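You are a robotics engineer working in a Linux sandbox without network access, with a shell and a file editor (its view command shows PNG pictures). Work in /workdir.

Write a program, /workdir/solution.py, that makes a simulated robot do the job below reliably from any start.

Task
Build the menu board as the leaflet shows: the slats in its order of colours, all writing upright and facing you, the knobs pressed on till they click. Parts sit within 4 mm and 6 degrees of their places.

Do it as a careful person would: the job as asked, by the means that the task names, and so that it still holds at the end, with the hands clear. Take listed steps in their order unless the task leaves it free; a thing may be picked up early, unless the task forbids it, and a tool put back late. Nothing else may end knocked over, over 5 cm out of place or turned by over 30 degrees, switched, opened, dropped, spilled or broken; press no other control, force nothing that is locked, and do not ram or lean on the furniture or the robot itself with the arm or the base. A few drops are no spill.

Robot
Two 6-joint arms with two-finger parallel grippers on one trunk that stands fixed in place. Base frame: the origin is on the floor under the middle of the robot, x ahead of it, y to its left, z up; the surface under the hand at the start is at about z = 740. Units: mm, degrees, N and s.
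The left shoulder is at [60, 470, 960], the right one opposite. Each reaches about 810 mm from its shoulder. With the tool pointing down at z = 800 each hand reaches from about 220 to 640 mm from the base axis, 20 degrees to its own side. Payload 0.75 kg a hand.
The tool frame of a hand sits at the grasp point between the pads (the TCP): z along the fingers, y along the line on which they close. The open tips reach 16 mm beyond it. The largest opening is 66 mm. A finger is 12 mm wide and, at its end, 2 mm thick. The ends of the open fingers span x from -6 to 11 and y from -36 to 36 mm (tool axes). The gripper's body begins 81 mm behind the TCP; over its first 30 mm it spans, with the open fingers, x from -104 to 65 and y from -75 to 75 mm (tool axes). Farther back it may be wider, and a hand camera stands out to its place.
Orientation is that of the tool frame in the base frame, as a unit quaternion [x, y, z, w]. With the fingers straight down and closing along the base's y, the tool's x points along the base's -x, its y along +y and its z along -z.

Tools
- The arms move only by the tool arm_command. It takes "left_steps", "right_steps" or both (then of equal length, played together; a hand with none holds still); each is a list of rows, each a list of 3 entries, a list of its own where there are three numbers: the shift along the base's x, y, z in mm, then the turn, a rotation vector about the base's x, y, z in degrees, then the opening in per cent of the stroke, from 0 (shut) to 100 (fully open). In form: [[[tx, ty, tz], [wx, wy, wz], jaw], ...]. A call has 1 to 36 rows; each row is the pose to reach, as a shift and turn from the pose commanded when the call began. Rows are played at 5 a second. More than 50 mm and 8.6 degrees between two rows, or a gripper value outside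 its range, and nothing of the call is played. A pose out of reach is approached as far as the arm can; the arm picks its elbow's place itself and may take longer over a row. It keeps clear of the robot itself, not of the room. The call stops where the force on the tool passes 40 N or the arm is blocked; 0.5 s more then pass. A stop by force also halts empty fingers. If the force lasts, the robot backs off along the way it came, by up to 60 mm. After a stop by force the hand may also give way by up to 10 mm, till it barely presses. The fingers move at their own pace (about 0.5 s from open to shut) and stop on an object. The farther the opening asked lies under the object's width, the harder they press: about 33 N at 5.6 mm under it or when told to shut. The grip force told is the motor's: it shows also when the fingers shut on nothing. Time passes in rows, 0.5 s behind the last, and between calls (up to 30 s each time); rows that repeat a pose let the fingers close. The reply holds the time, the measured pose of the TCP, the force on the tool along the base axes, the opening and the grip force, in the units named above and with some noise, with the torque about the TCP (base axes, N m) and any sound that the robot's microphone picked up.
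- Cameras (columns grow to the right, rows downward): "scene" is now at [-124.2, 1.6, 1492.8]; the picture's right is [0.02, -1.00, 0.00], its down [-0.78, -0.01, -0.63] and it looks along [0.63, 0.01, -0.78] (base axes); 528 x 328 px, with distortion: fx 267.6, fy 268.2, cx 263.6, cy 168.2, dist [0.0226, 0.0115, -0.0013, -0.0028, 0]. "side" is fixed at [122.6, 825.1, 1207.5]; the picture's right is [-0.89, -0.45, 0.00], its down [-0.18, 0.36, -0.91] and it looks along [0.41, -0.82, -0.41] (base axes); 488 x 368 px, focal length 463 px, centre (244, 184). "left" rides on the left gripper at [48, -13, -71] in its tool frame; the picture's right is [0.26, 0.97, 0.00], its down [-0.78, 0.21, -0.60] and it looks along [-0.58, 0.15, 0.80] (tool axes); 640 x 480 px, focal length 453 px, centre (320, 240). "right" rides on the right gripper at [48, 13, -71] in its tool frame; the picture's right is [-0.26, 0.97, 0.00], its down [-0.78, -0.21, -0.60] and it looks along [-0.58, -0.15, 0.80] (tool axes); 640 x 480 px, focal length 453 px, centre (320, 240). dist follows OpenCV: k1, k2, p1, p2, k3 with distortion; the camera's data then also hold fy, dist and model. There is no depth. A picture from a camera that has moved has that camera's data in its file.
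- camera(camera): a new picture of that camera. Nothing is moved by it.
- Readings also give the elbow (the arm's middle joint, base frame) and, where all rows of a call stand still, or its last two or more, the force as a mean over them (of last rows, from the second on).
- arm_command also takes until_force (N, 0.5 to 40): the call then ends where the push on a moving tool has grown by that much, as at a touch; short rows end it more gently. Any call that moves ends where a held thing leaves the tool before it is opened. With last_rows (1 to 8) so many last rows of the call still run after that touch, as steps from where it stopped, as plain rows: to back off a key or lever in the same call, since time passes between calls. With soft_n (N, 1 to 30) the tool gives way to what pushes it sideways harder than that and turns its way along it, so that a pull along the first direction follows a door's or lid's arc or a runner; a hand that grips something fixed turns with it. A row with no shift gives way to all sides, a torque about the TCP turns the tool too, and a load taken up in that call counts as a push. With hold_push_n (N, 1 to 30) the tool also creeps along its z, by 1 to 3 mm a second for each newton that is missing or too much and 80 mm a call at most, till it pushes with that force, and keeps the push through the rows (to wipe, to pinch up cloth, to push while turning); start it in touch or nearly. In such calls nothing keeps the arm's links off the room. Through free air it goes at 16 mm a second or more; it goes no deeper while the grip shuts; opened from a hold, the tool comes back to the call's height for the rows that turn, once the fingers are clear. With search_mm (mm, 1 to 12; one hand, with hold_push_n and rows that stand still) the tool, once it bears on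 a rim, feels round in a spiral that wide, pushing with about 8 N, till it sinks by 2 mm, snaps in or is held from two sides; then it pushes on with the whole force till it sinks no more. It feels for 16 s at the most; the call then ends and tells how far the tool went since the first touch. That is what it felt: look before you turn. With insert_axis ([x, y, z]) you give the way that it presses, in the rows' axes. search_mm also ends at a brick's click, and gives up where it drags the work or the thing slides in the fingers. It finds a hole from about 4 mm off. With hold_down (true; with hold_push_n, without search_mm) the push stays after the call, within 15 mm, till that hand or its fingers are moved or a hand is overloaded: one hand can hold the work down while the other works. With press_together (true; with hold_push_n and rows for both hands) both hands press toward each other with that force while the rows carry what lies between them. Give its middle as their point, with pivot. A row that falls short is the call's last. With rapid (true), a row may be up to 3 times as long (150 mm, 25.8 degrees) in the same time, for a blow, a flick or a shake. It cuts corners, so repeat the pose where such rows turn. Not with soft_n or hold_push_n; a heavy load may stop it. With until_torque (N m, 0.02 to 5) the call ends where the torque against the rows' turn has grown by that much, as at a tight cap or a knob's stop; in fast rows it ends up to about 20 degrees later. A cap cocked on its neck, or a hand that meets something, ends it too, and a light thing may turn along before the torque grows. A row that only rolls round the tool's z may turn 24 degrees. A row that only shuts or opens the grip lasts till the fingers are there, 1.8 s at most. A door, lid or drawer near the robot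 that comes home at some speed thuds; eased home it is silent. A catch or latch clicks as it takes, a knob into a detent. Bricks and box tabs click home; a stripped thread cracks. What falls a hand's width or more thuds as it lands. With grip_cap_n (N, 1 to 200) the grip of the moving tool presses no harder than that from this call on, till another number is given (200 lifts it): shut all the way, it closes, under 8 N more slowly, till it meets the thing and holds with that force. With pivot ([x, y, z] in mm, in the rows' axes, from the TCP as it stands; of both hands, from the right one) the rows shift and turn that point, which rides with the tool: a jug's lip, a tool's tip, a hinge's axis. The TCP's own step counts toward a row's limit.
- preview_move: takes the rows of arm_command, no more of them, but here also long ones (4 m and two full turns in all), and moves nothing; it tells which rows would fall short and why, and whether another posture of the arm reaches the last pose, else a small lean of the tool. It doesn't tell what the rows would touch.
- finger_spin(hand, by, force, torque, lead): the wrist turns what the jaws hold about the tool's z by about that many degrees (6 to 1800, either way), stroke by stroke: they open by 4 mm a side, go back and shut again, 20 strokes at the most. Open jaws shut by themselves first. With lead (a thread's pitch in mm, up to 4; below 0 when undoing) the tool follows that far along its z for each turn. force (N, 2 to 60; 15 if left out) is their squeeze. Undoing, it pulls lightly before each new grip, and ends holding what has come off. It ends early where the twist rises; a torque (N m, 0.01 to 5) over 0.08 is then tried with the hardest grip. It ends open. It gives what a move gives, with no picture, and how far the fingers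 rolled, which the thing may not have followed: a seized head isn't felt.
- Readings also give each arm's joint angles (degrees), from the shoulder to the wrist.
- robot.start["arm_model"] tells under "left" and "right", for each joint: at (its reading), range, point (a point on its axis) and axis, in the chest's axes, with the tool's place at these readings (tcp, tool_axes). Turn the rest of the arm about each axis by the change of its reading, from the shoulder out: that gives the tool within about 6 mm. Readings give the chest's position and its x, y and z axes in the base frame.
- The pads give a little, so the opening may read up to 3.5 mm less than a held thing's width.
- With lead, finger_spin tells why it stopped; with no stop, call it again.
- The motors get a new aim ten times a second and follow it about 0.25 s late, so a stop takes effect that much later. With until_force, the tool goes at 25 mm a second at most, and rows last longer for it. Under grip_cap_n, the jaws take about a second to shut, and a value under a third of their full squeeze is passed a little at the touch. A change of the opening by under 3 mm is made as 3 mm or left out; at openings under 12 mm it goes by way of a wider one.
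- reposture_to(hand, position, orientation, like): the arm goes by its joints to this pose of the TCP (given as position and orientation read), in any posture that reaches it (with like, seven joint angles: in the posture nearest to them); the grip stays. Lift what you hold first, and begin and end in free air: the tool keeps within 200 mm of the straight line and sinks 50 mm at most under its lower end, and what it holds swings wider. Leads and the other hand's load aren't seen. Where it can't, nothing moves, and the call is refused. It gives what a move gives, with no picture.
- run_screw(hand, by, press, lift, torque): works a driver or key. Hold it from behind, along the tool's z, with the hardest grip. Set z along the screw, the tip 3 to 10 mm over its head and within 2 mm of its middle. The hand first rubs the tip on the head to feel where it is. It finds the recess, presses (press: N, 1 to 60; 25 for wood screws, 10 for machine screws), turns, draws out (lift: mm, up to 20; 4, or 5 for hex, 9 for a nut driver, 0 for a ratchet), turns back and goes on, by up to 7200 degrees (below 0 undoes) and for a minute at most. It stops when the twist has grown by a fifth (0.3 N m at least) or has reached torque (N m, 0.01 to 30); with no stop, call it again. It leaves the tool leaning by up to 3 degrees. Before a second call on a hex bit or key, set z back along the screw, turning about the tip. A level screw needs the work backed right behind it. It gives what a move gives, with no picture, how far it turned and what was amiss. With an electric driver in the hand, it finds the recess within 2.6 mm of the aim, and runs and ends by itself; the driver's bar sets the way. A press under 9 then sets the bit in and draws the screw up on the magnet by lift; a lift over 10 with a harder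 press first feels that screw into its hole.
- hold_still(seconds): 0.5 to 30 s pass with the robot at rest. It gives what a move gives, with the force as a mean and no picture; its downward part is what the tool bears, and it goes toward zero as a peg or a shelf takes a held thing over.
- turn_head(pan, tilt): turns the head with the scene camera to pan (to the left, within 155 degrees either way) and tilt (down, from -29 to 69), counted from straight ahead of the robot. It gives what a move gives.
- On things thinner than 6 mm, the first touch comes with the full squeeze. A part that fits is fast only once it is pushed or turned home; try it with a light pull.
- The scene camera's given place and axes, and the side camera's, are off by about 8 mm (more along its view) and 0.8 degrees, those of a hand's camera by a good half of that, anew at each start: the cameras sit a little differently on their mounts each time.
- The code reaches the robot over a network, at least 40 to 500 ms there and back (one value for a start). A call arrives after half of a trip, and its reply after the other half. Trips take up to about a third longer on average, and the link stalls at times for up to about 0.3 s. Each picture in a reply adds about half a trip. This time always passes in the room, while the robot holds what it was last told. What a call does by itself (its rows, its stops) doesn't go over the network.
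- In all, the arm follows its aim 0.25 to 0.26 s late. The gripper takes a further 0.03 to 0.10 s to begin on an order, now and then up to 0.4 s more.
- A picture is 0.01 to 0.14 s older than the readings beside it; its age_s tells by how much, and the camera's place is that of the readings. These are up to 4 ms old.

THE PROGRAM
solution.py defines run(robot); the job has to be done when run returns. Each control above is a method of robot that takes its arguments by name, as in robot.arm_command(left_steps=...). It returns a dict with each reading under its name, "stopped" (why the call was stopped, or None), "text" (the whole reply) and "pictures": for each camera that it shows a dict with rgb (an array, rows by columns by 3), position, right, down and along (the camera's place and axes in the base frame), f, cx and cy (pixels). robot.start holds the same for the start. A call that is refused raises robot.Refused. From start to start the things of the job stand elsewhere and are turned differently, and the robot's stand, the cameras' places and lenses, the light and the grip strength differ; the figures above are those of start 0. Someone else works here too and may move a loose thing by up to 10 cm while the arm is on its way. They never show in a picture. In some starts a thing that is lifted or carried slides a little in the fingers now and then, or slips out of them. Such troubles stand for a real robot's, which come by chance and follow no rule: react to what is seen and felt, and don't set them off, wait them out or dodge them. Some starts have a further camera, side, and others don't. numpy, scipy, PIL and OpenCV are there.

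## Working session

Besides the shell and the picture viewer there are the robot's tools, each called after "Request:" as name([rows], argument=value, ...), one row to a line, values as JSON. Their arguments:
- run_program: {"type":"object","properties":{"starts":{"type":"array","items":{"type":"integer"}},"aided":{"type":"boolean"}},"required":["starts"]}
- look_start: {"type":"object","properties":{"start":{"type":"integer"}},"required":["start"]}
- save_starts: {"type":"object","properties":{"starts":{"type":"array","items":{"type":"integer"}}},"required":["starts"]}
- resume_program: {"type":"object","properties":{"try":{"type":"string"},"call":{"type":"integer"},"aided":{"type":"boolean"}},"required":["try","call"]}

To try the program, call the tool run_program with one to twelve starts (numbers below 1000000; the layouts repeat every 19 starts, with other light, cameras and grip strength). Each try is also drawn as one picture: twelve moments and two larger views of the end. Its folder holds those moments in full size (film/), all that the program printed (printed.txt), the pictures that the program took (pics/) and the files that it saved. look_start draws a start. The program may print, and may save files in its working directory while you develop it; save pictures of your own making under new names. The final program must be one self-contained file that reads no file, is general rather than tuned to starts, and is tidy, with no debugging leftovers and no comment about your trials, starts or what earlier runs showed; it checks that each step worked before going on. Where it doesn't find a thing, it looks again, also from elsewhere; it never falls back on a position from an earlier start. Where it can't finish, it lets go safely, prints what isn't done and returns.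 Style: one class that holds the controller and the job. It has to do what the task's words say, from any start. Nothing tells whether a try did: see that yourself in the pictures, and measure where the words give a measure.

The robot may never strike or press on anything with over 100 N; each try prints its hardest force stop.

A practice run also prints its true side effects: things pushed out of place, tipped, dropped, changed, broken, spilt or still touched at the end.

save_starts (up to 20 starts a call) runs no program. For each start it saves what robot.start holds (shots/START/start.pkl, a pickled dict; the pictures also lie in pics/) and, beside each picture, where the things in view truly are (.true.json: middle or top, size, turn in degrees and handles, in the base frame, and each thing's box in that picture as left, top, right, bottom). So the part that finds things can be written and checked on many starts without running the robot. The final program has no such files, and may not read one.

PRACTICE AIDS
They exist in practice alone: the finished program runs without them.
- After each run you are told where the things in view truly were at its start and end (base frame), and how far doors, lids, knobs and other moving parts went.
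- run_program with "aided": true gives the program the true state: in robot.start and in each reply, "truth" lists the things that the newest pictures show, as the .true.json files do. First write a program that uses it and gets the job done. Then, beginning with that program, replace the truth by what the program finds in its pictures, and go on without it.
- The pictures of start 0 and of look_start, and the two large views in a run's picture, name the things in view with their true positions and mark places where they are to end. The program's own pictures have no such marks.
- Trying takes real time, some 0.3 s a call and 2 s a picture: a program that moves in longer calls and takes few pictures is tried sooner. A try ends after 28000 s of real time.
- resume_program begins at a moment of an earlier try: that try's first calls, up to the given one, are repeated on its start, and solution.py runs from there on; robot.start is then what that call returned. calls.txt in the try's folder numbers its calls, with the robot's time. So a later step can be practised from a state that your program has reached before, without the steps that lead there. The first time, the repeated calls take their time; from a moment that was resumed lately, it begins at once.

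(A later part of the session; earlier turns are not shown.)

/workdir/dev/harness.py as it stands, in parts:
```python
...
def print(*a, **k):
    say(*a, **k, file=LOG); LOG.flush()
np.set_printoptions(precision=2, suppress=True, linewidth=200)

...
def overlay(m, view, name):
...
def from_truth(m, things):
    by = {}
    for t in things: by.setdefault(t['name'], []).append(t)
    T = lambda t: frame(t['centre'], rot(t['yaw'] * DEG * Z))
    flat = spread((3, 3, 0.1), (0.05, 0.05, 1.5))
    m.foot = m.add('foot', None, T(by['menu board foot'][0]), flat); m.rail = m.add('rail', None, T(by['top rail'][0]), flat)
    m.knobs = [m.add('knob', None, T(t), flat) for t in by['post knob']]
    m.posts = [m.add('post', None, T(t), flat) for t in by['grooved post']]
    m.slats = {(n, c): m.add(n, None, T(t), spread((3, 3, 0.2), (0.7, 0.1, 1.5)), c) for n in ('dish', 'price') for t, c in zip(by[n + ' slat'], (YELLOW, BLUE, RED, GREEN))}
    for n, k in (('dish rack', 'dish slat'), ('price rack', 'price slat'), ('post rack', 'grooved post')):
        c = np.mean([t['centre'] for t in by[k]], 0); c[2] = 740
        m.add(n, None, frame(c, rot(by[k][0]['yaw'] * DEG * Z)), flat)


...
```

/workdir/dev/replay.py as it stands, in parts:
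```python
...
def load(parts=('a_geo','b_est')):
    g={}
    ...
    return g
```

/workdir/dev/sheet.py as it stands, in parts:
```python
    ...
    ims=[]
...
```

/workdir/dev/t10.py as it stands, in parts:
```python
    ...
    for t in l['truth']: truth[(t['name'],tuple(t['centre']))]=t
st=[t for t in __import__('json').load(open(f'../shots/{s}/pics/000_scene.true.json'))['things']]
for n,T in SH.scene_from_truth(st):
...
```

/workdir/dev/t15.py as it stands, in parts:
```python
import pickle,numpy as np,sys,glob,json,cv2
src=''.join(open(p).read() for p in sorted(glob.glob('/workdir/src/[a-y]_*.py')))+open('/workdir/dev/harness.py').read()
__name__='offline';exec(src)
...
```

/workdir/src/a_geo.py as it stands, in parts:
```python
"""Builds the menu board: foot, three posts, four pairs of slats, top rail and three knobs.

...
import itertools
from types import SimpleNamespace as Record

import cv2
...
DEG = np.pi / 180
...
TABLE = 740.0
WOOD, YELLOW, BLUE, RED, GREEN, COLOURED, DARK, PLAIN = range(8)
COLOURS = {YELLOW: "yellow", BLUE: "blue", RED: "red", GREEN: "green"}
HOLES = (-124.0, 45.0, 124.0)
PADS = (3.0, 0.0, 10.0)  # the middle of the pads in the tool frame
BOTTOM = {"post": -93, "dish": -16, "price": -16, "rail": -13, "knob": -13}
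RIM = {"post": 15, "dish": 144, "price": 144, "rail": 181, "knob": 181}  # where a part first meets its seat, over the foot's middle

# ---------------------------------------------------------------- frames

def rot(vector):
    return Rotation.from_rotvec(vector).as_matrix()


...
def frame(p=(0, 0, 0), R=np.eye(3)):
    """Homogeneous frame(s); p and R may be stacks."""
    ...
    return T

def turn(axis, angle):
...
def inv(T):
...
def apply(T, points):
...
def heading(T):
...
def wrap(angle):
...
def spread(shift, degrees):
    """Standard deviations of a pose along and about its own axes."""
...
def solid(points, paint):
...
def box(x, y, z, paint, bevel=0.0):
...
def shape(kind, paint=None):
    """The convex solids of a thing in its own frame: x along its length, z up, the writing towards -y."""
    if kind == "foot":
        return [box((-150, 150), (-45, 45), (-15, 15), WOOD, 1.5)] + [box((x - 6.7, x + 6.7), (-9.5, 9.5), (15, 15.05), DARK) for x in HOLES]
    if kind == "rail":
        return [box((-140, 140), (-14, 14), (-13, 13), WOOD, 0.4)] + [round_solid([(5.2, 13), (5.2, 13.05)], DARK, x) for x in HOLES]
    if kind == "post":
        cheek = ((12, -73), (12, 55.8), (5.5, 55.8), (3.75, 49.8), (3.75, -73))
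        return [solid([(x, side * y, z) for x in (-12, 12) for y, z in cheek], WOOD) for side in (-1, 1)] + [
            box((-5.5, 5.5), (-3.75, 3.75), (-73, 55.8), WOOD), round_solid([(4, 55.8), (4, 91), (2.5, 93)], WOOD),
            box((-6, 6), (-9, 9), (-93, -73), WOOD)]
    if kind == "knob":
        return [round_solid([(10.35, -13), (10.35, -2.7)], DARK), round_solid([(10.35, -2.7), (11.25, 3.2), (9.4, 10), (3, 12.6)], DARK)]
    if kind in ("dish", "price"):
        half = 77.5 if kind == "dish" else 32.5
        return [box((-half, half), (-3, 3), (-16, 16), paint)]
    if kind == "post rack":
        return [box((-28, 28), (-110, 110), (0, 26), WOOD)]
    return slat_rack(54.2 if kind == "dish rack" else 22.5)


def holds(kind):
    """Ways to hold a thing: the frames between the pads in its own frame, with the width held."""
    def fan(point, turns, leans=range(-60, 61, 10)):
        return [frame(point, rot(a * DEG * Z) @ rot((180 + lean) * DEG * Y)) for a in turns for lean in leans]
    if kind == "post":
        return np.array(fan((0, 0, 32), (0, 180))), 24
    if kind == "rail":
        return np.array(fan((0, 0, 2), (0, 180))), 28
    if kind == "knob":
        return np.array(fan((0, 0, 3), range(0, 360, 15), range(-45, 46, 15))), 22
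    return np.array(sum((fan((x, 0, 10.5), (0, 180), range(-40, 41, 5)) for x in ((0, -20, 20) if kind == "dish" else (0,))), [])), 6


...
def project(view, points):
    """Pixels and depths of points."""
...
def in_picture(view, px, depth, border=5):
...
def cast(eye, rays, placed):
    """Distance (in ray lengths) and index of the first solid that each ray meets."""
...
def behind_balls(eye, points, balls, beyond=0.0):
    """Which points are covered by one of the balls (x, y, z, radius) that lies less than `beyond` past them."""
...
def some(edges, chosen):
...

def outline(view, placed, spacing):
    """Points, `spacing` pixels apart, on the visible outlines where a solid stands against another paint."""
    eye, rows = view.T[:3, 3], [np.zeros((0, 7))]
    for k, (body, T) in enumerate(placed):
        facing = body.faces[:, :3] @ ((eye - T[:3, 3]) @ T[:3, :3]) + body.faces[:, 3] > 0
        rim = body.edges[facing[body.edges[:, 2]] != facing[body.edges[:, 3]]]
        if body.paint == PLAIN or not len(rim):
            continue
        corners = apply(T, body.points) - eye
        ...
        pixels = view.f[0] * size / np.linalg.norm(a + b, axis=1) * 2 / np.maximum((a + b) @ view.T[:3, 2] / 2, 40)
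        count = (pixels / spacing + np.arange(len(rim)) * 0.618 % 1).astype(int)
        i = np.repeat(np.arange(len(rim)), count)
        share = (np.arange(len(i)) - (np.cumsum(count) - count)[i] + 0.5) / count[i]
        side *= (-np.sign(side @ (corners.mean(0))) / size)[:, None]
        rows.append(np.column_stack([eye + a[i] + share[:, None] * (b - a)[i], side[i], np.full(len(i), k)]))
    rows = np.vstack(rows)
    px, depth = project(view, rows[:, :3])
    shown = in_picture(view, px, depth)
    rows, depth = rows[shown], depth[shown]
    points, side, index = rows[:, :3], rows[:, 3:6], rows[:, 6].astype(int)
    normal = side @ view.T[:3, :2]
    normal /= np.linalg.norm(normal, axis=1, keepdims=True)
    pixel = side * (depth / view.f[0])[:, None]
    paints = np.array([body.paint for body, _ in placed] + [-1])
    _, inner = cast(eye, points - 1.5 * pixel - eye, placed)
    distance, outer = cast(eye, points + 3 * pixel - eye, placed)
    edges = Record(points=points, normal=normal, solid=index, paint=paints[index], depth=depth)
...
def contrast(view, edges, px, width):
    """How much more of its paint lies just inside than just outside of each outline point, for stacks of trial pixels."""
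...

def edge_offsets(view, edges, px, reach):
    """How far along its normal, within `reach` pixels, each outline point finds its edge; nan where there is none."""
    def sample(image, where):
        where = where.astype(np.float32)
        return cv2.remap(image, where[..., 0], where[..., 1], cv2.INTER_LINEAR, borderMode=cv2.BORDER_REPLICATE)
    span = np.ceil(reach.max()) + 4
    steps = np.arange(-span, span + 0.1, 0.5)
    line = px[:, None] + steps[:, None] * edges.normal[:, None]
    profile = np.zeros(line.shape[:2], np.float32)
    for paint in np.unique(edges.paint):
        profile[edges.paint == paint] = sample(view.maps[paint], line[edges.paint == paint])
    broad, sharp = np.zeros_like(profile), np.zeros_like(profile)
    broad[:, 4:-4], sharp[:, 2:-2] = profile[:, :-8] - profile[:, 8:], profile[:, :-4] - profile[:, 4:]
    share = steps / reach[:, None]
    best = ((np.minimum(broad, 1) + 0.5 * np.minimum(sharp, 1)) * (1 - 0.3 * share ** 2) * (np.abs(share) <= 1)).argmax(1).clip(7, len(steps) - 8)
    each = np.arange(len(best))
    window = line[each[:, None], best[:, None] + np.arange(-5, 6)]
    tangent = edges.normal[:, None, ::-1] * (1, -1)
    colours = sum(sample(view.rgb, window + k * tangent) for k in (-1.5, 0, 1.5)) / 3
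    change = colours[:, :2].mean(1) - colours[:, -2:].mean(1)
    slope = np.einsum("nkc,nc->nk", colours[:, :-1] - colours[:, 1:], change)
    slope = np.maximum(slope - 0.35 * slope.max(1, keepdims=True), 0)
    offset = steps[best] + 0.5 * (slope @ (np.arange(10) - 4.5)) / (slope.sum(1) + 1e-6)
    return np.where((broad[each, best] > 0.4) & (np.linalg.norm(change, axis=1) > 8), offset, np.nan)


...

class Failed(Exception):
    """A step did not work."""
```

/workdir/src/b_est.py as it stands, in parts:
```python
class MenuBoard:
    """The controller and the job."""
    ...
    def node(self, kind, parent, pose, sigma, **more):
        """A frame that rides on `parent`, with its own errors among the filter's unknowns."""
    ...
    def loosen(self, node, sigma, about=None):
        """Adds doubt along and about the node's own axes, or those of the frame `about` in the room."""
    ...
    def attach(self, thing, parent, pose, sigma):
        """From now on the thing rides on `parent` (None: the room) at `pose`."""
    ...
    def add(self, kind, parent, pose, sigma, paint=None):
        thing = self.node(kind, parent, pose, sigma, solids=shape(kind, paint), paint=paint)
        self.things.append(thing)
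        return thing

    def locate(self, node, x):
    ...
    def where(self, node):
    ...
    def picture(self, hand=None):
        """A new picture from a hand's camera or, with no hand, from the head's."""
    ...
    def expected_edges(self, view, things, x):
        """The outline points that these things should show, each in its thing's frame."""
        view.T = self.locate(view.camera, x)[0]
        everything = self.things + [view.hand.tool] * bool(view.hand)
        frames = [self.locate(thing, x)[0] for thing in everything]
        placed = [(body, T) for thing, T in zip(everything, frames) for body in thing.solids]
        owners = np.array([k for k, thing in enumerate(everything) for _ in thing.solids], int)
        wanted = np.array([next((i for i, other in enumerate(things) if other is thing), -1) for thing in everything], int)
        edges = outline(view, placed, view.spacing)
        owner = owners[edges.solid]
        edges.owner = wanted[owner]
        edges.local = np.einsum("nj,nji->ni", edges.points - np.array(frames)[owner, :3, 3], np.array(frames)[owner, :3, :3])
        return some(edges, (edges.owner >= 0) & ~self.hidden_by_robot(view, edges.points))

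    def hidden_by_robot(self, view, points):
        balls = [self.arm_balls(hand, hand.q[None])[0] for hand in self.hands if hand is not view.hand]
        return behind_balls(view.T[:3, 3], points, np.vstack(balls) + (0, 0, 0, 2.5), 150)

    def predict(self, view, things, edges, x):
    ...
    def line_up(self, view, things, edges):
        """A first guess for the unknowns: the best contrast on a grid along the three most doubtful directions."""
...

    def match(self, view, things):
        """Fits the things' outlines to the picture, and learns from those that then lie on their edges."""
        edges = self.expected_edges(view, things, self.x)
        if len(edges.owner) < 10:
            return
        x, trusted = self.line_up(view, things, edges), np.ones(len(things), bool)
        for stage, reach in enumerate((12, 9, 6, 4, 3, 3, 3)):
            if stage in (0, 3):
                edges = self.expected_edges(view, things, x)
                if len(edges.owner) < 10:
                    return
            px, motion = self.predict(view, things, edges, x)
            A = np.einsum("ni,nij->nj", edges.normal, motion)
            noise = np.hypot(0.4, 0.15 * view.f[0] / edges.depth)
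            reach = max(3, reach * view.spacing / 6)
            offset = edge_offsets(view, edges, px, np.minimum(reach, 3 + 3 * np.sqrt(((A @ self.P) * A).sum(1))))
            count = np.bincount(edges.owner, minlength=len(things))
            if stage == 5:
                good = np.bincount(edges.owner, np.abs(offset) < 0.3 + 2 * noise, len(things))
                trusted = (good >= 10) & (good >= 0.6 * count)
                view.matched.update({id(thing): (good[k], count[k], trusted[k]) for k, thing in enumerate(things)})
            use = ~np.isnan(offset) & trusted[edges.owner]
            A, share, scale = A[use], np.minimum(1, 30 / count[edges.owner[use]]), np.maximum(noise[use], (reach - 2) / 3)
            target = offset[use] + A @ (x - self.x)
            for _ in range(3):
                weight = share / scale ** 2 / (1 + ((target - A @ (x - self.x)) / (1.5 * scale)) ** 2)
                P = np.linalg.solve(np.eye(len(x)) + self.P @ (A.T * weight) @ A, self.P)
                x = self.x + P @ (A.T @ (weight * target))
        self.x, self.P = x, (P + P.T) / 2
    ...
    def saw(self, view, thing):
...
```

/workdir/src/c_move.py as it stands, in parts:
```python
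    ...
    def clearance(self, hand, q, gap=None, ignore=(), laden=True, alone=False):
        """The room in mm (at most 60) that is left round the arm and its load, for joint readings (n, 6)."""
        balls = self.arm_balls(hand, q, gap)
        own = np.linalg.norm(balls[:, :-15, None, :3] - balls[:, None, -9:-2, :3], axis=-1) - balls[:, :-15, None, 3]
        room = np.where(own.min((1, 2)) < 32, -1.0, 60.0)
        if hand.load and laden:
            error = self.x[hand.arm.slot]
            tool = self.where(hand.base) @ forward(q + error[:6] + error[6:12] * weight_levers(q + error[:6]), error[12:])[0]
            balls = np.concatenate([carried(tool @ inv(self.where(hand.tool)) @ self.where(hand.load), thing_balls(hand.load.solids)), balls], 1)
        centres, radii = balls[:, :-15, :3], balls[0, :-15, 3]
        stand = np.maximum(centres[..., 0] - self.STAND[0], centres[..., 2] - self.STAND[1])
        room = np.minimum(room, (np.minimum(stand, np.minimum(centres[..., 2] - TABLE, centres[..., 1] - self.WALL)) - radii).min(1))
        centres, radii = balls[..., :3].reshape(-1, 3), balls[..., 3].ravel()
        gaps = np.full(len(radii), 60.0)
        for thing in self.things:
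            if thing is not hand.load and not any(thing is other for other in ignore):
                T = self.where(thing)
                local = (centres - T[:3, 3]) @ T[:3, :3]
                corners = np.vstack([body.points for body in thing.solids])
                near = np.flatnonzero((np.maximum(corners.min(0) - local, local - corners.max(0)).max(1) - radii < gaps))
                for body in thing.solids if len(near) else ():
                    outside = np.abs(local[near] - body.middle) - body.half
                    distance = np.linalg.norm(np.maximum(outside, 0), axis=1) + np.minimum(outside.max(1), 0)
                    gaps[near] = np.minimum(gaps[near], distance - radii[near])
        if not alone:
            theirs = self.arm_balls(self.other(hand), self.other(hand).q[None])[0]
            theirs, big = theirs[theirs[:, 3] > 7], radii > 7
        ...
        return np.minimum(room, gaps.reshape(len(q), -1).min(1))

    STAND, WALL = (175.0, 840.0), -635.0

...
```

```bash
cd /workdir && cat runs/020_start14/log.txt
```

```text
q [ 43.23  31.77  64.71  -1.96  83.41 -43.39] cmd-read [-0.32  0.02  0.47] [ 0.38 -0.18  0.15]
0 e [0.45 1.94 1.09] a [ 0.39 -0.42  0.01] cmd-read [-0.57 -1.59 -3.43] [-0.01  0.24  0.14] dq [-0.15 -0.11  0.84  0.16 -0.56 -0.29] [2.4, 2.5, 12.3] [-0.14, 0.06, -0.05] 21.3 [([431.0, -127.0, 939.0], -94.0, 3)] [([442.0, -4.0, 755.0], -95.0, 0)]
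1 e [0.21 1.66 1.08] a [ 0.79 -0.67  0.1 ] cmd-read [-0.63 -2.84 -7.33] [-0.64  0.74  0.04] dq [-0.2   0.45  0.64  0.04 -0.12 -0.24] [0.7, 0.7, 14.6] [-0.05, 0.02, -0.07] 21.3 [([431.0, -128.0, 939.0], -94.0, 3)] [([442.0, -4.0, 755.0], -95.0, 0)]
2 e [-0.02  0.93  0.98] a [ 0.71 -0.58  0.1 ] cmd-read [ -0.59  -3.46 -11.23] [-1.04  1.05 -0.02] dq [-0.23  0.89  0.66 -0.04 -0.07 -0.2 ] [-0.5, -1.0, 16.7] [0.01, 0.0, -0.06] 21.3 [([431.0, -128.0, 939.0], -94.0, 2)] [([442.0, -4.0, 755.0], -95.0, 0)]
3 e [0.07 0.91 0.89] a [ 0.71 -0.58  0.1 ] cmd-read [ -0.68  -4.2  -15.13] [-1.47  1.41 -0.08] dq [-0.25  1.33  0.66 -0.11  0.03 -0.16] [0.5, 1.0, 17.4] [-0.01, 0.05, -0.06] 21.3 [([431.0, -128.0, 939.0], -94.0, 2)] [([442.0, -4.0, 755.0], -95.0, 0)]
4 e [0.37 0.8  0.9 ] a [ 0.71 -0.58  0.1 ] cmd-read [ -1.04  -4.83 -19.13] [-1.89  1.76 -0.14] dq [-0.25  1.75  0.72 -0.19  0.1  -0.09] [0.4, 0.3, 19.8] [-0.06, 0.01, -0.07] 21.3 [([431.0, -128.0, 939.0], -94.0, 2)] [([442.0, -4.0, 755.0], -95.0, 0)]
5 e [1.02 1.1  0.92] a [ 0.87 -0.75  0.1 ] cmd-read [ -1.94  -5.77 -23.13] [-2.48  2.28 -0.2 ] dq [-0.23  2.23  0.69 -0.26  0.44  0.  ] [0.4, 0.3, 22.7] [0.04, 0.11, -0.05] 21.3 [([432.0, -128.0, 939.0], -94.0, 2)] [([442.0, -4.0, 755.0], -95.0, 0)]
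   [404 arm_command] heard: snap
6 e [ 0.1   0.11 -0.1 ] a [ 0.48 -0.34  0.09] cmd-read [ -1.95  -5.75 -26.13] [-2.61  2.31 -0.25] dq [-0.2   2.45  0.9  -0.33  0.11  0.1 ] [-3.3, -3.2, 23.5] [0.07, 0.04, 0.04] 21.3 [([431.0, -129.0, 938.0], -94.0, 1)] [([442.0, -4.0, 755.0], -95.0, 0)]
7 e [ 1.49  0.78 -0.41] a [ 0.55 -0.74  0.1 ] cmd-read [ -3.33  -6.54 -29.83] [-2.96  2.92 -0.32] dq [-0.22  2.81  1.02 -0.17  0.34  0.12] [-4.1, -2.4, 26.6] [0.1, -0.1, 0.02] 21.3 [([432.0, -129.0, 938.0], -94.0, 1)] [([442.0, -4.0, 755.0], -95.0, 0)]
8 e [-0.15 -0.02 -7.26] a [-0.24  0.25 -0.01] cmd-read [ -3.12  -6.56 -27.03] [-2.51  2.37 -0.27] dq [-0.22  2.25  1.45 -0.21 -0.25  0.09] [-2.5, -1.7, 23.8] [0.12, -0.02, -0.01] 20.0 [([431.0, -129.0, 938.0], -94.0, 0)] [([442.0, -4.0, 755.0], -95.0, 0)]
9 e [ 1.27  1.31 -7.61] a [ 0.16 -0.17  0.  ] cmd-read [ -4.3   -7.85 -30.63] [-2.76  2.64 -0.28] dq [-0.23  2.32  2.02 -0.22 -0.52  0.1 ] [1.3, 2.1, 33.1] [-0.12, 0.28, 0.08] 20.0 [([432.0, -128.0, 938.0], -94.0, 0)] [([442.0, -4.0, 755.0], -95.0, 0)]
10 e [ 0.92  1.12 -7.67] a [ 0.39 -0.42  0.01] cmd-read [ -4.92  -8.69 -34.53] [-3.09  2.99 -0.28] dq [-0.26  2.67  2.19 -0.22 -0.56  0.09] [2.3, 3.9, 36.3] [-0.28, 0.52, 0.02] 19.7 [([432.0, -128.0, 938.0], -94.0, 0)] [([442.0, -4.0, 755.0], -95.0, 0)]
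   [414 arm_command] stops so far: 1, the hardest at 40 N | stopped in row 3 (right hand): the force on the tool passed its limit at 40 N (the readings are from after the stop); the commanded pose is now the measured one
the right arm was stopped: stopped in row 3 (right hand): the force on the tool passed its limit at 40 N (the readings are from after the stop); the commanded pose is now the measured one
  look 415 right  [('rail', 50, 52), ('knob', 0, 26)]
```

```bash
cd /workdir && ls runs/002_start0/pics runs/015_start14/pics | head -70; python3 dev/sheet.py /tmp/a.png 2 1.5 shots/0/pics/000_scene.png shots/10/pics/000_scene.png shots/14/pics/000_scene.png shots/0/pics/000_side.png
```

```text
runs/002_start0/pics:
000_left.json
000_left.png
000_right.json
000_right.png
000_scene.json
000_scene.png
000_side.json
000_side.png
003_left.json
003_left.png
005_left.json
005_left.png
008_left.json
008_left.png
010_left.json
010_left.png
012_left.json
012_left.png

runs/015_start14/pics:
074_left.json
074_left.png
077_left.json
077_left.png
079_right.json
079_right.png
080_left.json
080_left.png
094_right.json
094_right.png
095_left.json
095_left.png
102_right.json
102_right.png
103_left.json
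103_left.png
110_right.json
110_right.png
111_left.json
111_left.png
123_right.json
123_right.png
124_left.json
124_left.png
135_right.json
135_right.png
136_left.json
136_left.png
144_right.json
144_right.png
145_left.json
145_left.png
158_right.json
158_right.png
159_left.json
159_left.png
165_right.json
165_right.png
166_left.json
166_left.png
171_right.json
171_right.png
172_left.json
172_left.png
185_right.json
185_right.png
186_left.json
186_left.png
199_right.json
```

View /tmp/a.png

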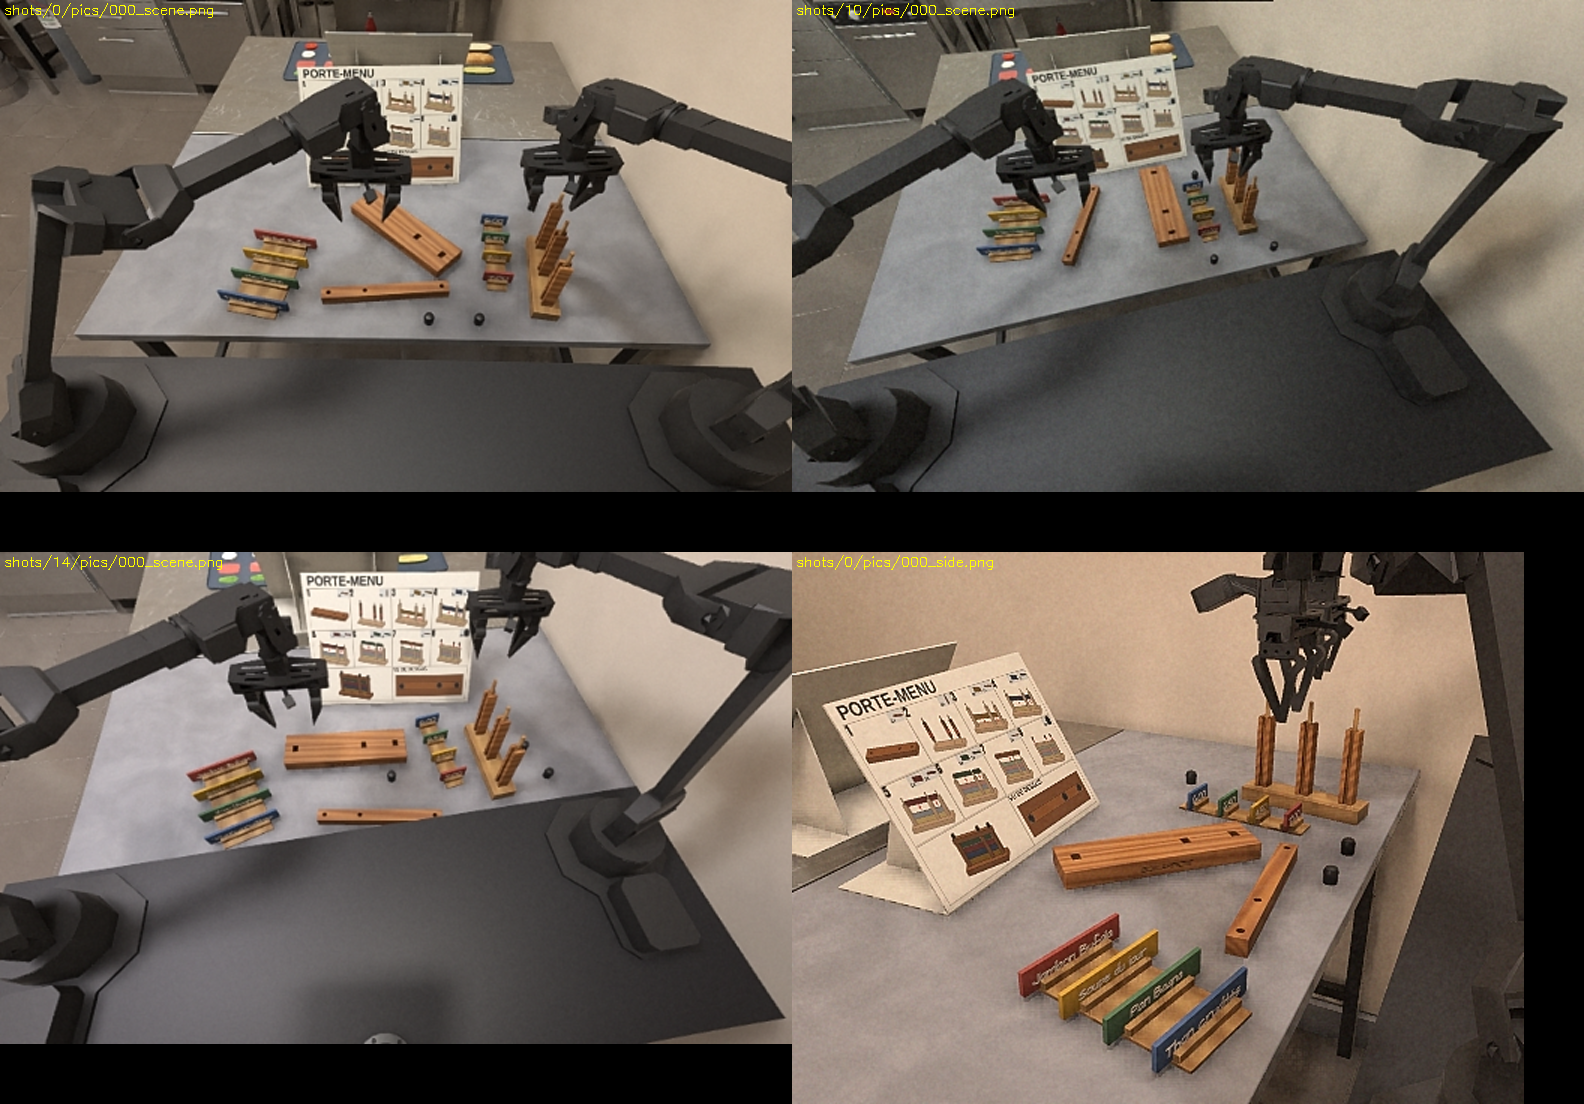

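```bash
cd /workdir && python3 dev/sheet.py /tmp/a.png 2 1.2 runs/002_start0/pics/005_left.png runs/002_start0/pics/008_left.png runs/002_start0/pics/010_left.png runs/002_start0/pics/012_left.png
```

```text
(no output)
```

View /tmp/a.png

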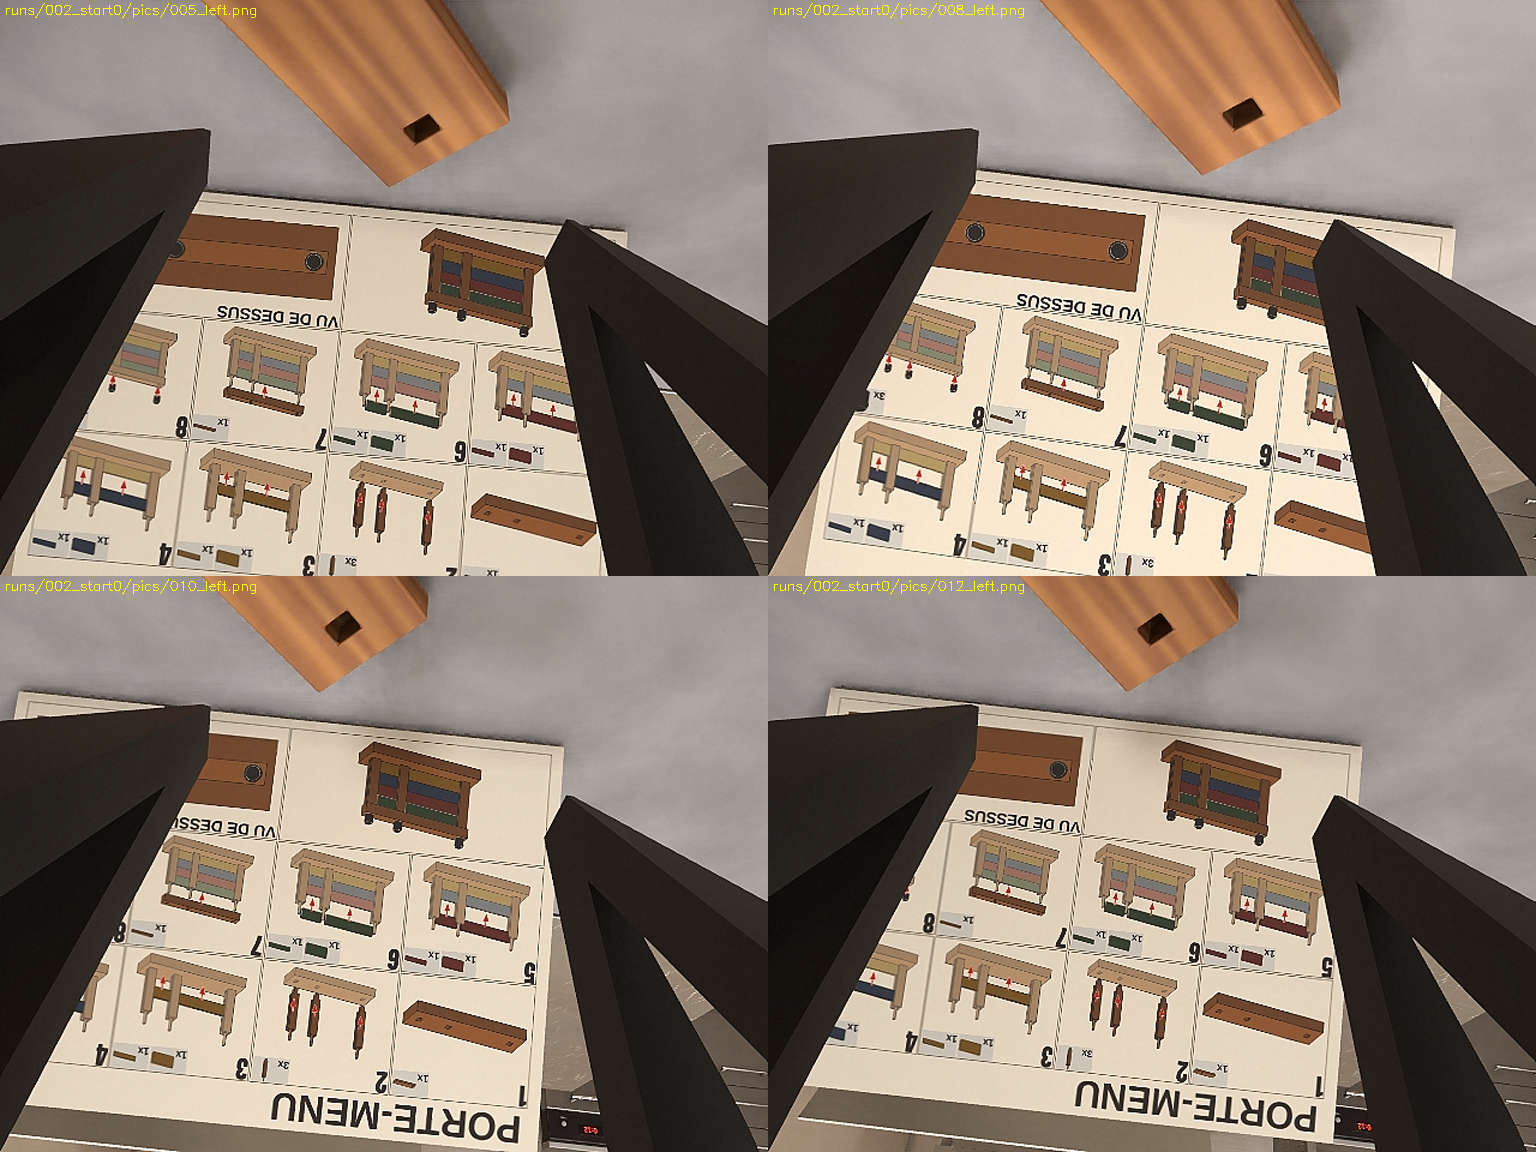

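```bash
cd /workdir/dev && cat > t18.py <<'EOF'
exec(open('t15.py').read())
from scipy.optimize import least_squares
def view(s,c):
    d=pickle.load(open(f'../shots/{s}/start.pkl','rb'))['pictures'][c]
    return Record(T=frame(d['position'],np.column_stack([d['right'],d['down'],d['along']])),f=np.array([d['f'],d.get('fy',d['f'])]),centre=np.array([d['cx'],d['cy']])-.5,dist=d.get('dist'),rgb=d['rgb'])
def L(p): return frame((p[0],p[1],740),rot(p[2]*DEG*Z)@rot(-p[3]*DEG*X))
def cs(p): return apply(L(p),[(-p[4]/2,0,p[5]),(p[4]/2,0,p[5]),(p[4]/2,0,0),(-p[4]/2,0,0)])
a,b=view(0,'scene'),view(0,'side')
pa=np.array([(299,66),(465,66),(459,183),(305,185)])/1.5;pb=(np.array([(823,705),(1019,653),(1098,805),(947,912)])-(792,552))/1.5
r=least_squares(lambda p:np.r_[(project(a,cs(p))[0]-pa).ravel(),(project(b,cs(p))[0]-pb).ravel()],[700,0,-90,30,370,300]);print(r.x,r.fun)
c=view(14,'scene');pc=(np.array([(301,573),(479,571),(468,701),(310,705)])-(0,552))/1.5
r2=least_squares(lambda p:(project(c,cs(p))[0]-pc).ravel(),[700,0,-90,30,370,300]);print(r2.x,r2.fun)
ims=[]
for v,p in((a,r.x),(b,r.x),(c,r2.x)):
    u,w=np.meshgrid(np.arange(-220,220,.8),np.arange(340,-20,-.8));px=project(v,apply(L(p),np.stack([u,0*u,w],-1).reshape(-1,3)))[0].reshape(*u.shape,2).astype(np.float32)
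    ims.append(cv2.remap(v.rgb[:,:,::-1],px[...,0],px[...,1],cv2.INTER_CUBIC))
cv2.imwrite('/tmp/a.png',np.hstack(ims))
EOF
python3 t18.py
```

```text
[729.6   46.49 -87.44  30.1  416.4  297.6 ] [-0.77  0.47 -1.03 -0.59 -0.49  0.01  2.73  0.33  0.09  0.58 -0.07 -0.73  1.23 -1.07 -0.89  0.48]
[ 587.06 -125.56  -99.     42.22  449.52  314.65] [-0.91 -0.46 -0.93  0.49  1.07  0.91  1.03 -0.93]
```

View /tmp/a.png

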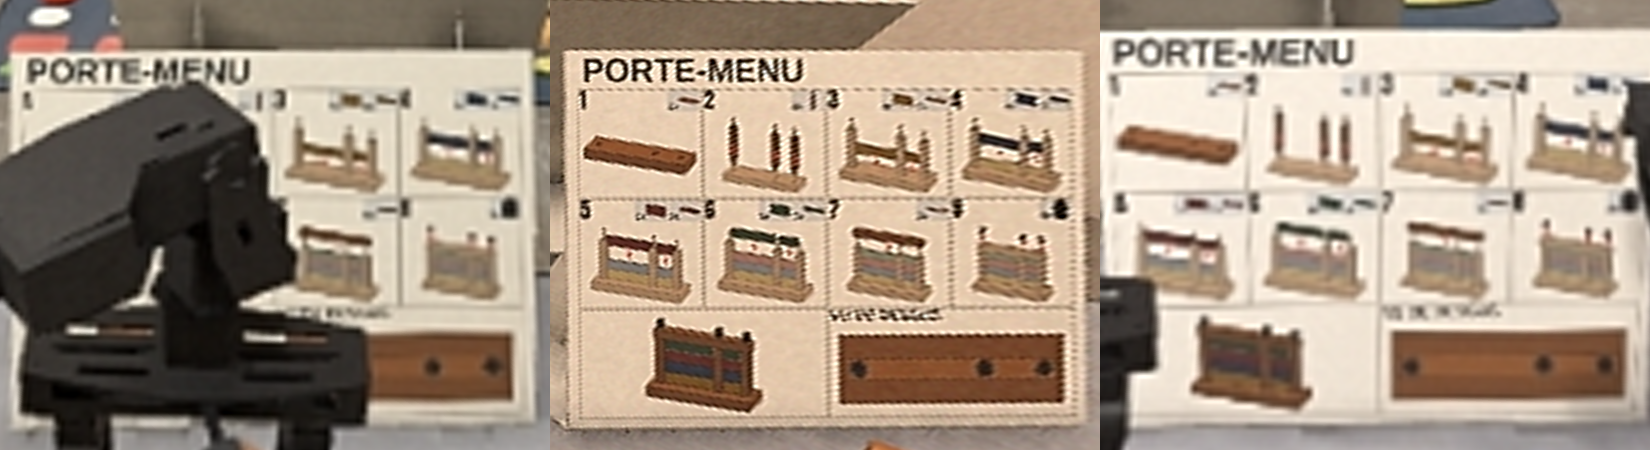

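```bash
cd /workdir && python3 - <<'EOF'
import re
p='src/a_geo.py';s=open(p).read()
s=s.replace("from types import SimpleNamespace as Record\n","from types import SimpleNamespace\n")
s=s.replace('''

# ---------------------------------------------------------------- frames
''','''

class Record(SimpleNamespace):
    """Named values, compared by identity."""
    __eq__, __hash__ = object.__eq__, object.__hash__


class Failed(Exception):
    """A step did not work."""


# ---------------------------------------------------------------- frames
''',1)
s=s.replace('''class Failed(Exception):
    """A step did not work."""


''','',2).replace('''    __eq__, __hash__ = object.__eq__, object.__hash__


''','''    __eq__, __hash__ = object.__eq__, object.__hash__


class Failed(Exception):
    """A step did not work."""


''')
s=s.replace('''    if kind == "post rack":
''','''    if kind == "leaflet":
        top_view = itertools.product((-90.3, 90.3), (-27.7, 27.7))
        first_step = ((-294, 170), (-291, 181), (-280, 187), (-204, 172), (-204, 163), (-212, 153))
        return [box((-311, 109), (0, 120), (-45, 252), PLAIN)] + [
            solid([(x, y, z) for x, z in drawing for y in (-0.05, 0)], WOOD) for drawing in (top_view, first_step)]
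    if kind == "post rack":
''')
s=s.replace('''def holds(kind):''','''def standing(kind):
    """A thing's frame when it stands on a spot of the table."""
    return frame(STANDS.get(kind, 0) * Z) @ turn(X, -30 * DEG * (kind == "leaflet"))


def holds(kind):''')
s=s.replace('''BOTTOM = {''','''STANDS = {"foot": 15, "rail": 13, "knob": 13, "leaflet": 39}
BOTTOM = {''')
s=s.replace("def outline(view, placed, spacing):","def outline(view, placed, spacing, border=5):").replace("shown = in_picture(view, px, depth)\n    rows","shown = in_picture(view, px, depth, border)\n    rows")
s=s.replace('''def edge_offsets(''','''def scan(view, placed, spots, turns, width):
    """How well solids that are placed round the origin fit the picture, when moved to each spot with each turn."""
    distance = np.linalg.norm(spots - view.T[:3, 3], axis=1).mean()
    cells = np.unique((spots - spots.min(0)) // (distance / 3.5), axis=0, return_inverse=True)[1].ravel()
    scores = np.zeros((len(spots), len(turns)))
    for cell, k in itertools.product(range(cells.max() + 1), range(len(turns))):
        middle = spots[cells == cell].mean(0)
        there = frame(middle, rot(turns[k] * Z))
        edges = outline(view, [(body, there @ T) for body, T in placed], view.spacing / 1.5, -300)
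        edges = some(edges, slice(None, None, len(edges.paint) // 110 + 1))
        px, depth = project(view, edges.points + (spots[cells == cell] - middle)[:, None])
        fit = contrast(view, edges, px, max(width * view.f[0] / distance, 1.3)) * in_picture(view, px, depth)
        scores[cells == cell, k] = fit.sum(1) / max(len(edges.paint), 6)
    return scores


def grid(xs, ys, z=TABLE):
    return np.array(list(itertools.product(xs, ys, [z])), float)


def edge_offsets(''')
open(p,'w').write(s)
p='src/b_est.py';s=open(p).read()
s=s.replace('''        thing = self.node(kind, parent, pose, sigma, solids=shape(kind, paint), paint=paint)
        self.things.append(thing)
        return thing
''','''        return self.node(kind, parent, pose, sigma, solids=shape(kind, paint), paint=paint)
''')
s=s.replace('''wanted = np.array([next((i for i, other in enumerate(things) if other is thing), -1) for thing in everything], int)''','''wanted = np.array([things.index(thing) if thing in things else -1 for thing in everything], int)''')
s=s.replace('''        return behind_balls(view.T[:3, 3], points, np.vstack(balls) + (0, 0, 0, 2.5), 150)
''','''        eye = view.T[:3, 3]
        stand = cast(eye, points - eye, [(self.STAND, np.eye(4))])[0] < 1
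        return stand | behind_balls(eye, points, np.vstack(balls) + (0, 0, 0, 2.5), 150)
''')
s=s.replace("def match(self, view, things):","def match(self, view, things, roughly=True):").replace("x, trusted = self.line_up(view, things, edges), np.ones","x, trusted = self.line_up(view, things, edges) if roughly else self.x, np.ones")
s=s.replace("id(thing)","thing")
open(p,'w').write(s)
p='src/c_move.py';s=open(p).read()
s=s.replace("thing is not hand.load and not any(thing is other for other in ignore)","thing is not hand.load and thing not in ignore")
s=s.replace("stand = np.maximum(centres[..., 0] - self.STAND[0], centres[..., 2] - self.STAND[1])","stand = (np.abs(centres - self.STAND.middle) - self.STAND.half).max(-1)")
s=s.replace("STAND, WALL = (175.0, 840.0), -635.0","STAND, WALL = box((-300, 175), (-700, 700), (0, 840), PLAIN), -635.0")
open(p,'w').write(s)
EOF
grep -n "class " src/a_geo.py; tail -5 src/a_geo.py
cat > src/bb_find.py <<'EOF'

    # ------------------------------------------------------------ finding

    def make_things(self):
        """Everything that the job needs. A thing joins self.things when it has been found."""
        def loose(kind):
            return self.add(kind, None, frame(TABLE * Z) @ turn(Z, -np.pi / 2) @ standing(kind), spread(0, 0))
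        self.leaflet, self.foot, self.rail = (loose(kind) for kind in ("leaflet", "foot", "rail"))
        self.knobs = [loose("knob") for _ in HOLES]
        self.racks = {kind: loose(kind + " rack") for kind in ("dish", "post", "price")}
        self.posts = [self.add("post", self.racks["post"], frame((0, y, 99)), spread((1, 1, 0.1), (0.3, 0.3, 1.5))) for y in (-80, 0, 80)]
        self.slats = [self.add(kind, self.racks[kind], frame((0, y, 21)), spread((2, 0.7, 0.2), (0.7, 0.1, 0.5)), COLOURED)
                      for kind in ("dish", "price") for y in (-90, -30, 30, 90)]
        self.loose = [self.leaflet, *self.racks.values(), self.foot, self.rail, *self.knobs]

    def group(self, thing):
        """The thing and what it holds."""
        return [thing] + [part for part in (*self.posts, *self.slats, self.rail, *self.knobs) if part.parent is thing]

    def forget(self, thing):
        self.things = [other for other in self.things if other not in self.group(thing)]

    def placed(self, things):
        return [(body, T) for thing, T in zip(things, map(self.where, things)) for body in thing.solids]

    def shown(self, view, points, reach=1.0):
        """Which points lie in the picture with nothing before them."""
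        eye, shown = view.T[:3, 3], in_picture(view, *project(view, points))
        shown[shown] = cast(eye, points[shown] - eye, self.placed(self.things + [view.hand.tool] * bool(view.hand)))[0] > reach
        shown[shown] = ~self.hidden_by_robot(view, points[shown])
        return shown

    def find(self, thing, view, spots):
        """Searches the picture for a thing that stands on one of these spots."""
        group, rest, small = self.group(thing), standing(thing.kind), thing.kind == "knob"
        placed = [(body, rest @ inv(self.where(thing)) @ T) for body, T in self.placed(group)]
        spots = spots[self.shown(view, spots + rest[:3, 3])]
        if not len(spots):
            return False
        column, row = project(view, spots + rest[:3, 3])[0].round().astype(int).T
        paint = cv2.dilate(view.maps[DARK if small else WOOD], np.ones((3 if small else int(3 * view.spacing),) * 2))[row, column]
        spots = spots[paint - (np.quantile(paint, 0.3) if small else 0) > 0.6]
        if not len(spots):
            return False
        turns = heading(self.where(thing)) + np.arange(-90, -89 if small else 90, 6) * DEG
        scores, guesses = scan(view, placed, spots, turns, 5), []
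        for _ in range(4):
            i, k = np.unravel_index(scores.argmax(), scores.shape)
            near, fine = spots[i] + grid(range(-8, 9, 2), range(-8, 9, 2), 0), turns[k] + np.arange(-4.5, -4 if small else 5, 1.5) * DEG
            score = scan(view, placed, near, fine, 2.5)
            guesses.append((score.max(), frame(near[score.max(1).argmax()], rot(fine[score.max(0).argmax()] * Z))))
            scores[np.linalg.norm(spots - spots[i], axis=1) < 25] = -1
        score, T = max(guesses, key=lambda guess: guess[0])
        print("GUESS", thing.kind, np.round([g[0] for g in guesses], 2), T[:2, 3], round(heading(T) / DEG))
        if score < (0.7 if small else 0.3):
            return False
        self.attach(thing, None, T @ rest, spread(0, 0))
        self.loosen(thing, spread((40, 40, 0.1), (0.05, 0.05, 0.1 if small else 12)), T)
        self.things += group
        self.match(view, group, roughly=False)
        if not (score > 0.7 and not view.hand or any(self.saw(view, member) for member in group)):
            self.forget(thing)
        return thing in self.things

    def tell_ends(self, thing, view):
        """Turns the estimate of the foot or the rail round if its middle hole shows on the other side."""
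        T, top = self.where(thing), STANDS[thing.kind] + 0.1
        spots = [apply(T, grid((x - 2, x, x + 2), (-2, 0, 2), top)) for x in (HOLES[1], -HOLES[1])]
        if self.saw(view, thing) and self.shown(view, np.vstack(spots), 0.995).all():
            here, there = (view.maps[DARK][tuple(project(view, points)[0].round().astype(int).T[::-1])].mean() for points in spots)
            if there > here + 0.4:
                half, slot = np.array([-1, -1, 1, -1, -1, 1]), thing.slot
                thing.pose = thing.pose @ turn(Z, np.pi)
                self.x[slot] *= half
                self.P[slot] *= half[:, None]
                self.P[:, slot] *= half
            return abs(there - here) > 0.4
        return False

    def colours_at(self, view, patches):
        """The slats' four colours in the order that best explains four patches of points, and its lead over the next best."""
        strength = np.zeros((4, GREEN + 1))
        for k, points in enumerate(patches):
            column, row = project(view, points)[0].round().astype(int).T
            strength[k] = view.maps[:GREEN + 1, row, column].sum(1) / max(len(points), 5)
        second, best = sorted((strength[range(4), order].sum(), order) for order in itertools.permutations(COLOURS))[-2:]
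        return best[1], best[0] - second[0]

    def tell_colours(self, rack, view):
        slats = self.group(rack)[1:]
        patches = [apply(self.where(slat), np.linspace(-0.9, 0.9, 15)[:, None] * slat.solids[0].half * X + 14 * Z) for slat in slats]
        order, lead = self.colours_at(view, [points[self.shown(view, points, 0.97)] for points in patches])
        print("COLOURS", order, round(lead, 2))
        for slat, paint in zip(slats, order) if lead > 0.5 else ():
            slat.paint, slat.solids = paint, shape(slat.kind, paint)
EOF
python3 - <<'EOF'
p='/workdir/dev/harness.py';s=open(p).read()
s=s.replace("np.set_printoptions","import types\nsys.modules['sol'] = types.ModuleType('sol'); sys.modules['sol'].Record = Record; Record.__module__ = 'sol'\nnp.set_printoptions")
s=s.replace("id(t)","t")
open(p,'w').write(s)
EOF
cat > dev/t19.py <<'EOF'
exec(open('t15.py').read())
NAMES={'foot':'menu board foot','rail':'top rail','knob':'post knob','post rack':'grooved post','dish rack':'dish slat','price rack':'price slat'}
class F2:
    def camera(self,camera): return self.start
ims=[]
for s in map(int,sys.argv[1:]):
    r=F2();r.start=pickle.load(open(f'../shots/{s}/start.pkl','rb'));tr=json.load(open(f'../shots/{s}/pics/000_scene.true.json'))['things']
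    m=MenuBoard(r);m.make_things();v=m.picture();t0=time.time();print('START',s)
    spots=grid(np.arange(200,790,6),np.arange(-560,520,6))
    for t in m.loose:
        ok=m.find(t,v,spots)
        if ok and t in(m.foot,m.rail): m.tell_ends(t,v)
        if ok and t.kind in('dish rack','price rack'): m.tell_colours(t,v)
        T=m.where(t);c=[(np.array(x['centre'][:2]),x['yaw']) for x in tr if x['name']==NAMES.get(t.kind)]
        if 'rack' in t.kind: c=[(np.mean([x[0] for x in c],0),c[0][1])]
        if ok and c: c=min(c,key=lambda x:np.linalg.norm(x[0]-T[:2,3]));print('   err',T[:2,3]-c[0],round(wrap(heading(T)-c[1]*DEG)/DEG),[(int(a),int(b)) for a,b,_ in(v.matched.get(g,(0,0,0)) for g in m.group(t))])
        else: print('   ',ok,v.matched.get(t))
    print(time.time()-t0);overlay(m,v,'/tmp/o%d'%s)
EOF
cd dev && python3 t19.py 0 10 14
```

```text
29:class Record(SimpleNamespace):
34:class Failed(Exception):
    """A cost for postures near a limit, a straight elbow or a straight wrist."""
    near = np.maximum(np.array([10, 10, 25, 15, 25, 15]) - np.minimum(q - LOWEST, HIGHEST - q) / DEG, 0)
    return 0.05 * (near ** 2).sum(-1)

Traceback (most recent call last):
  File "/workdir/dev/t19.py", line 8, in <module>
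    m=MenuBoard(r);m.make_things();v=m.picture();t0=time.time();print('START',s)
                   ^^^^^^^^^^^^^
AttributeError: 'MenuBoard' object has no attribute 'make_things'
```

```bash
cd /workdir/src && mv d_hand.py e_hand.py && mv c_move.py d_move.py && mv bb_find.py c_find.py && cd ../dev && python3 t19.py 0 10 14
```

```text
START 0Traceback (most recent call last):
  File "/workdir/dev/t19.py", line 11, in <module>
    ok=m.find(t,v,spots)
  File "<string>", line 679, in find
  File "<string>", line 671, in shown
AttributeError: 'NoneType' object has no attribute 'tool'
```

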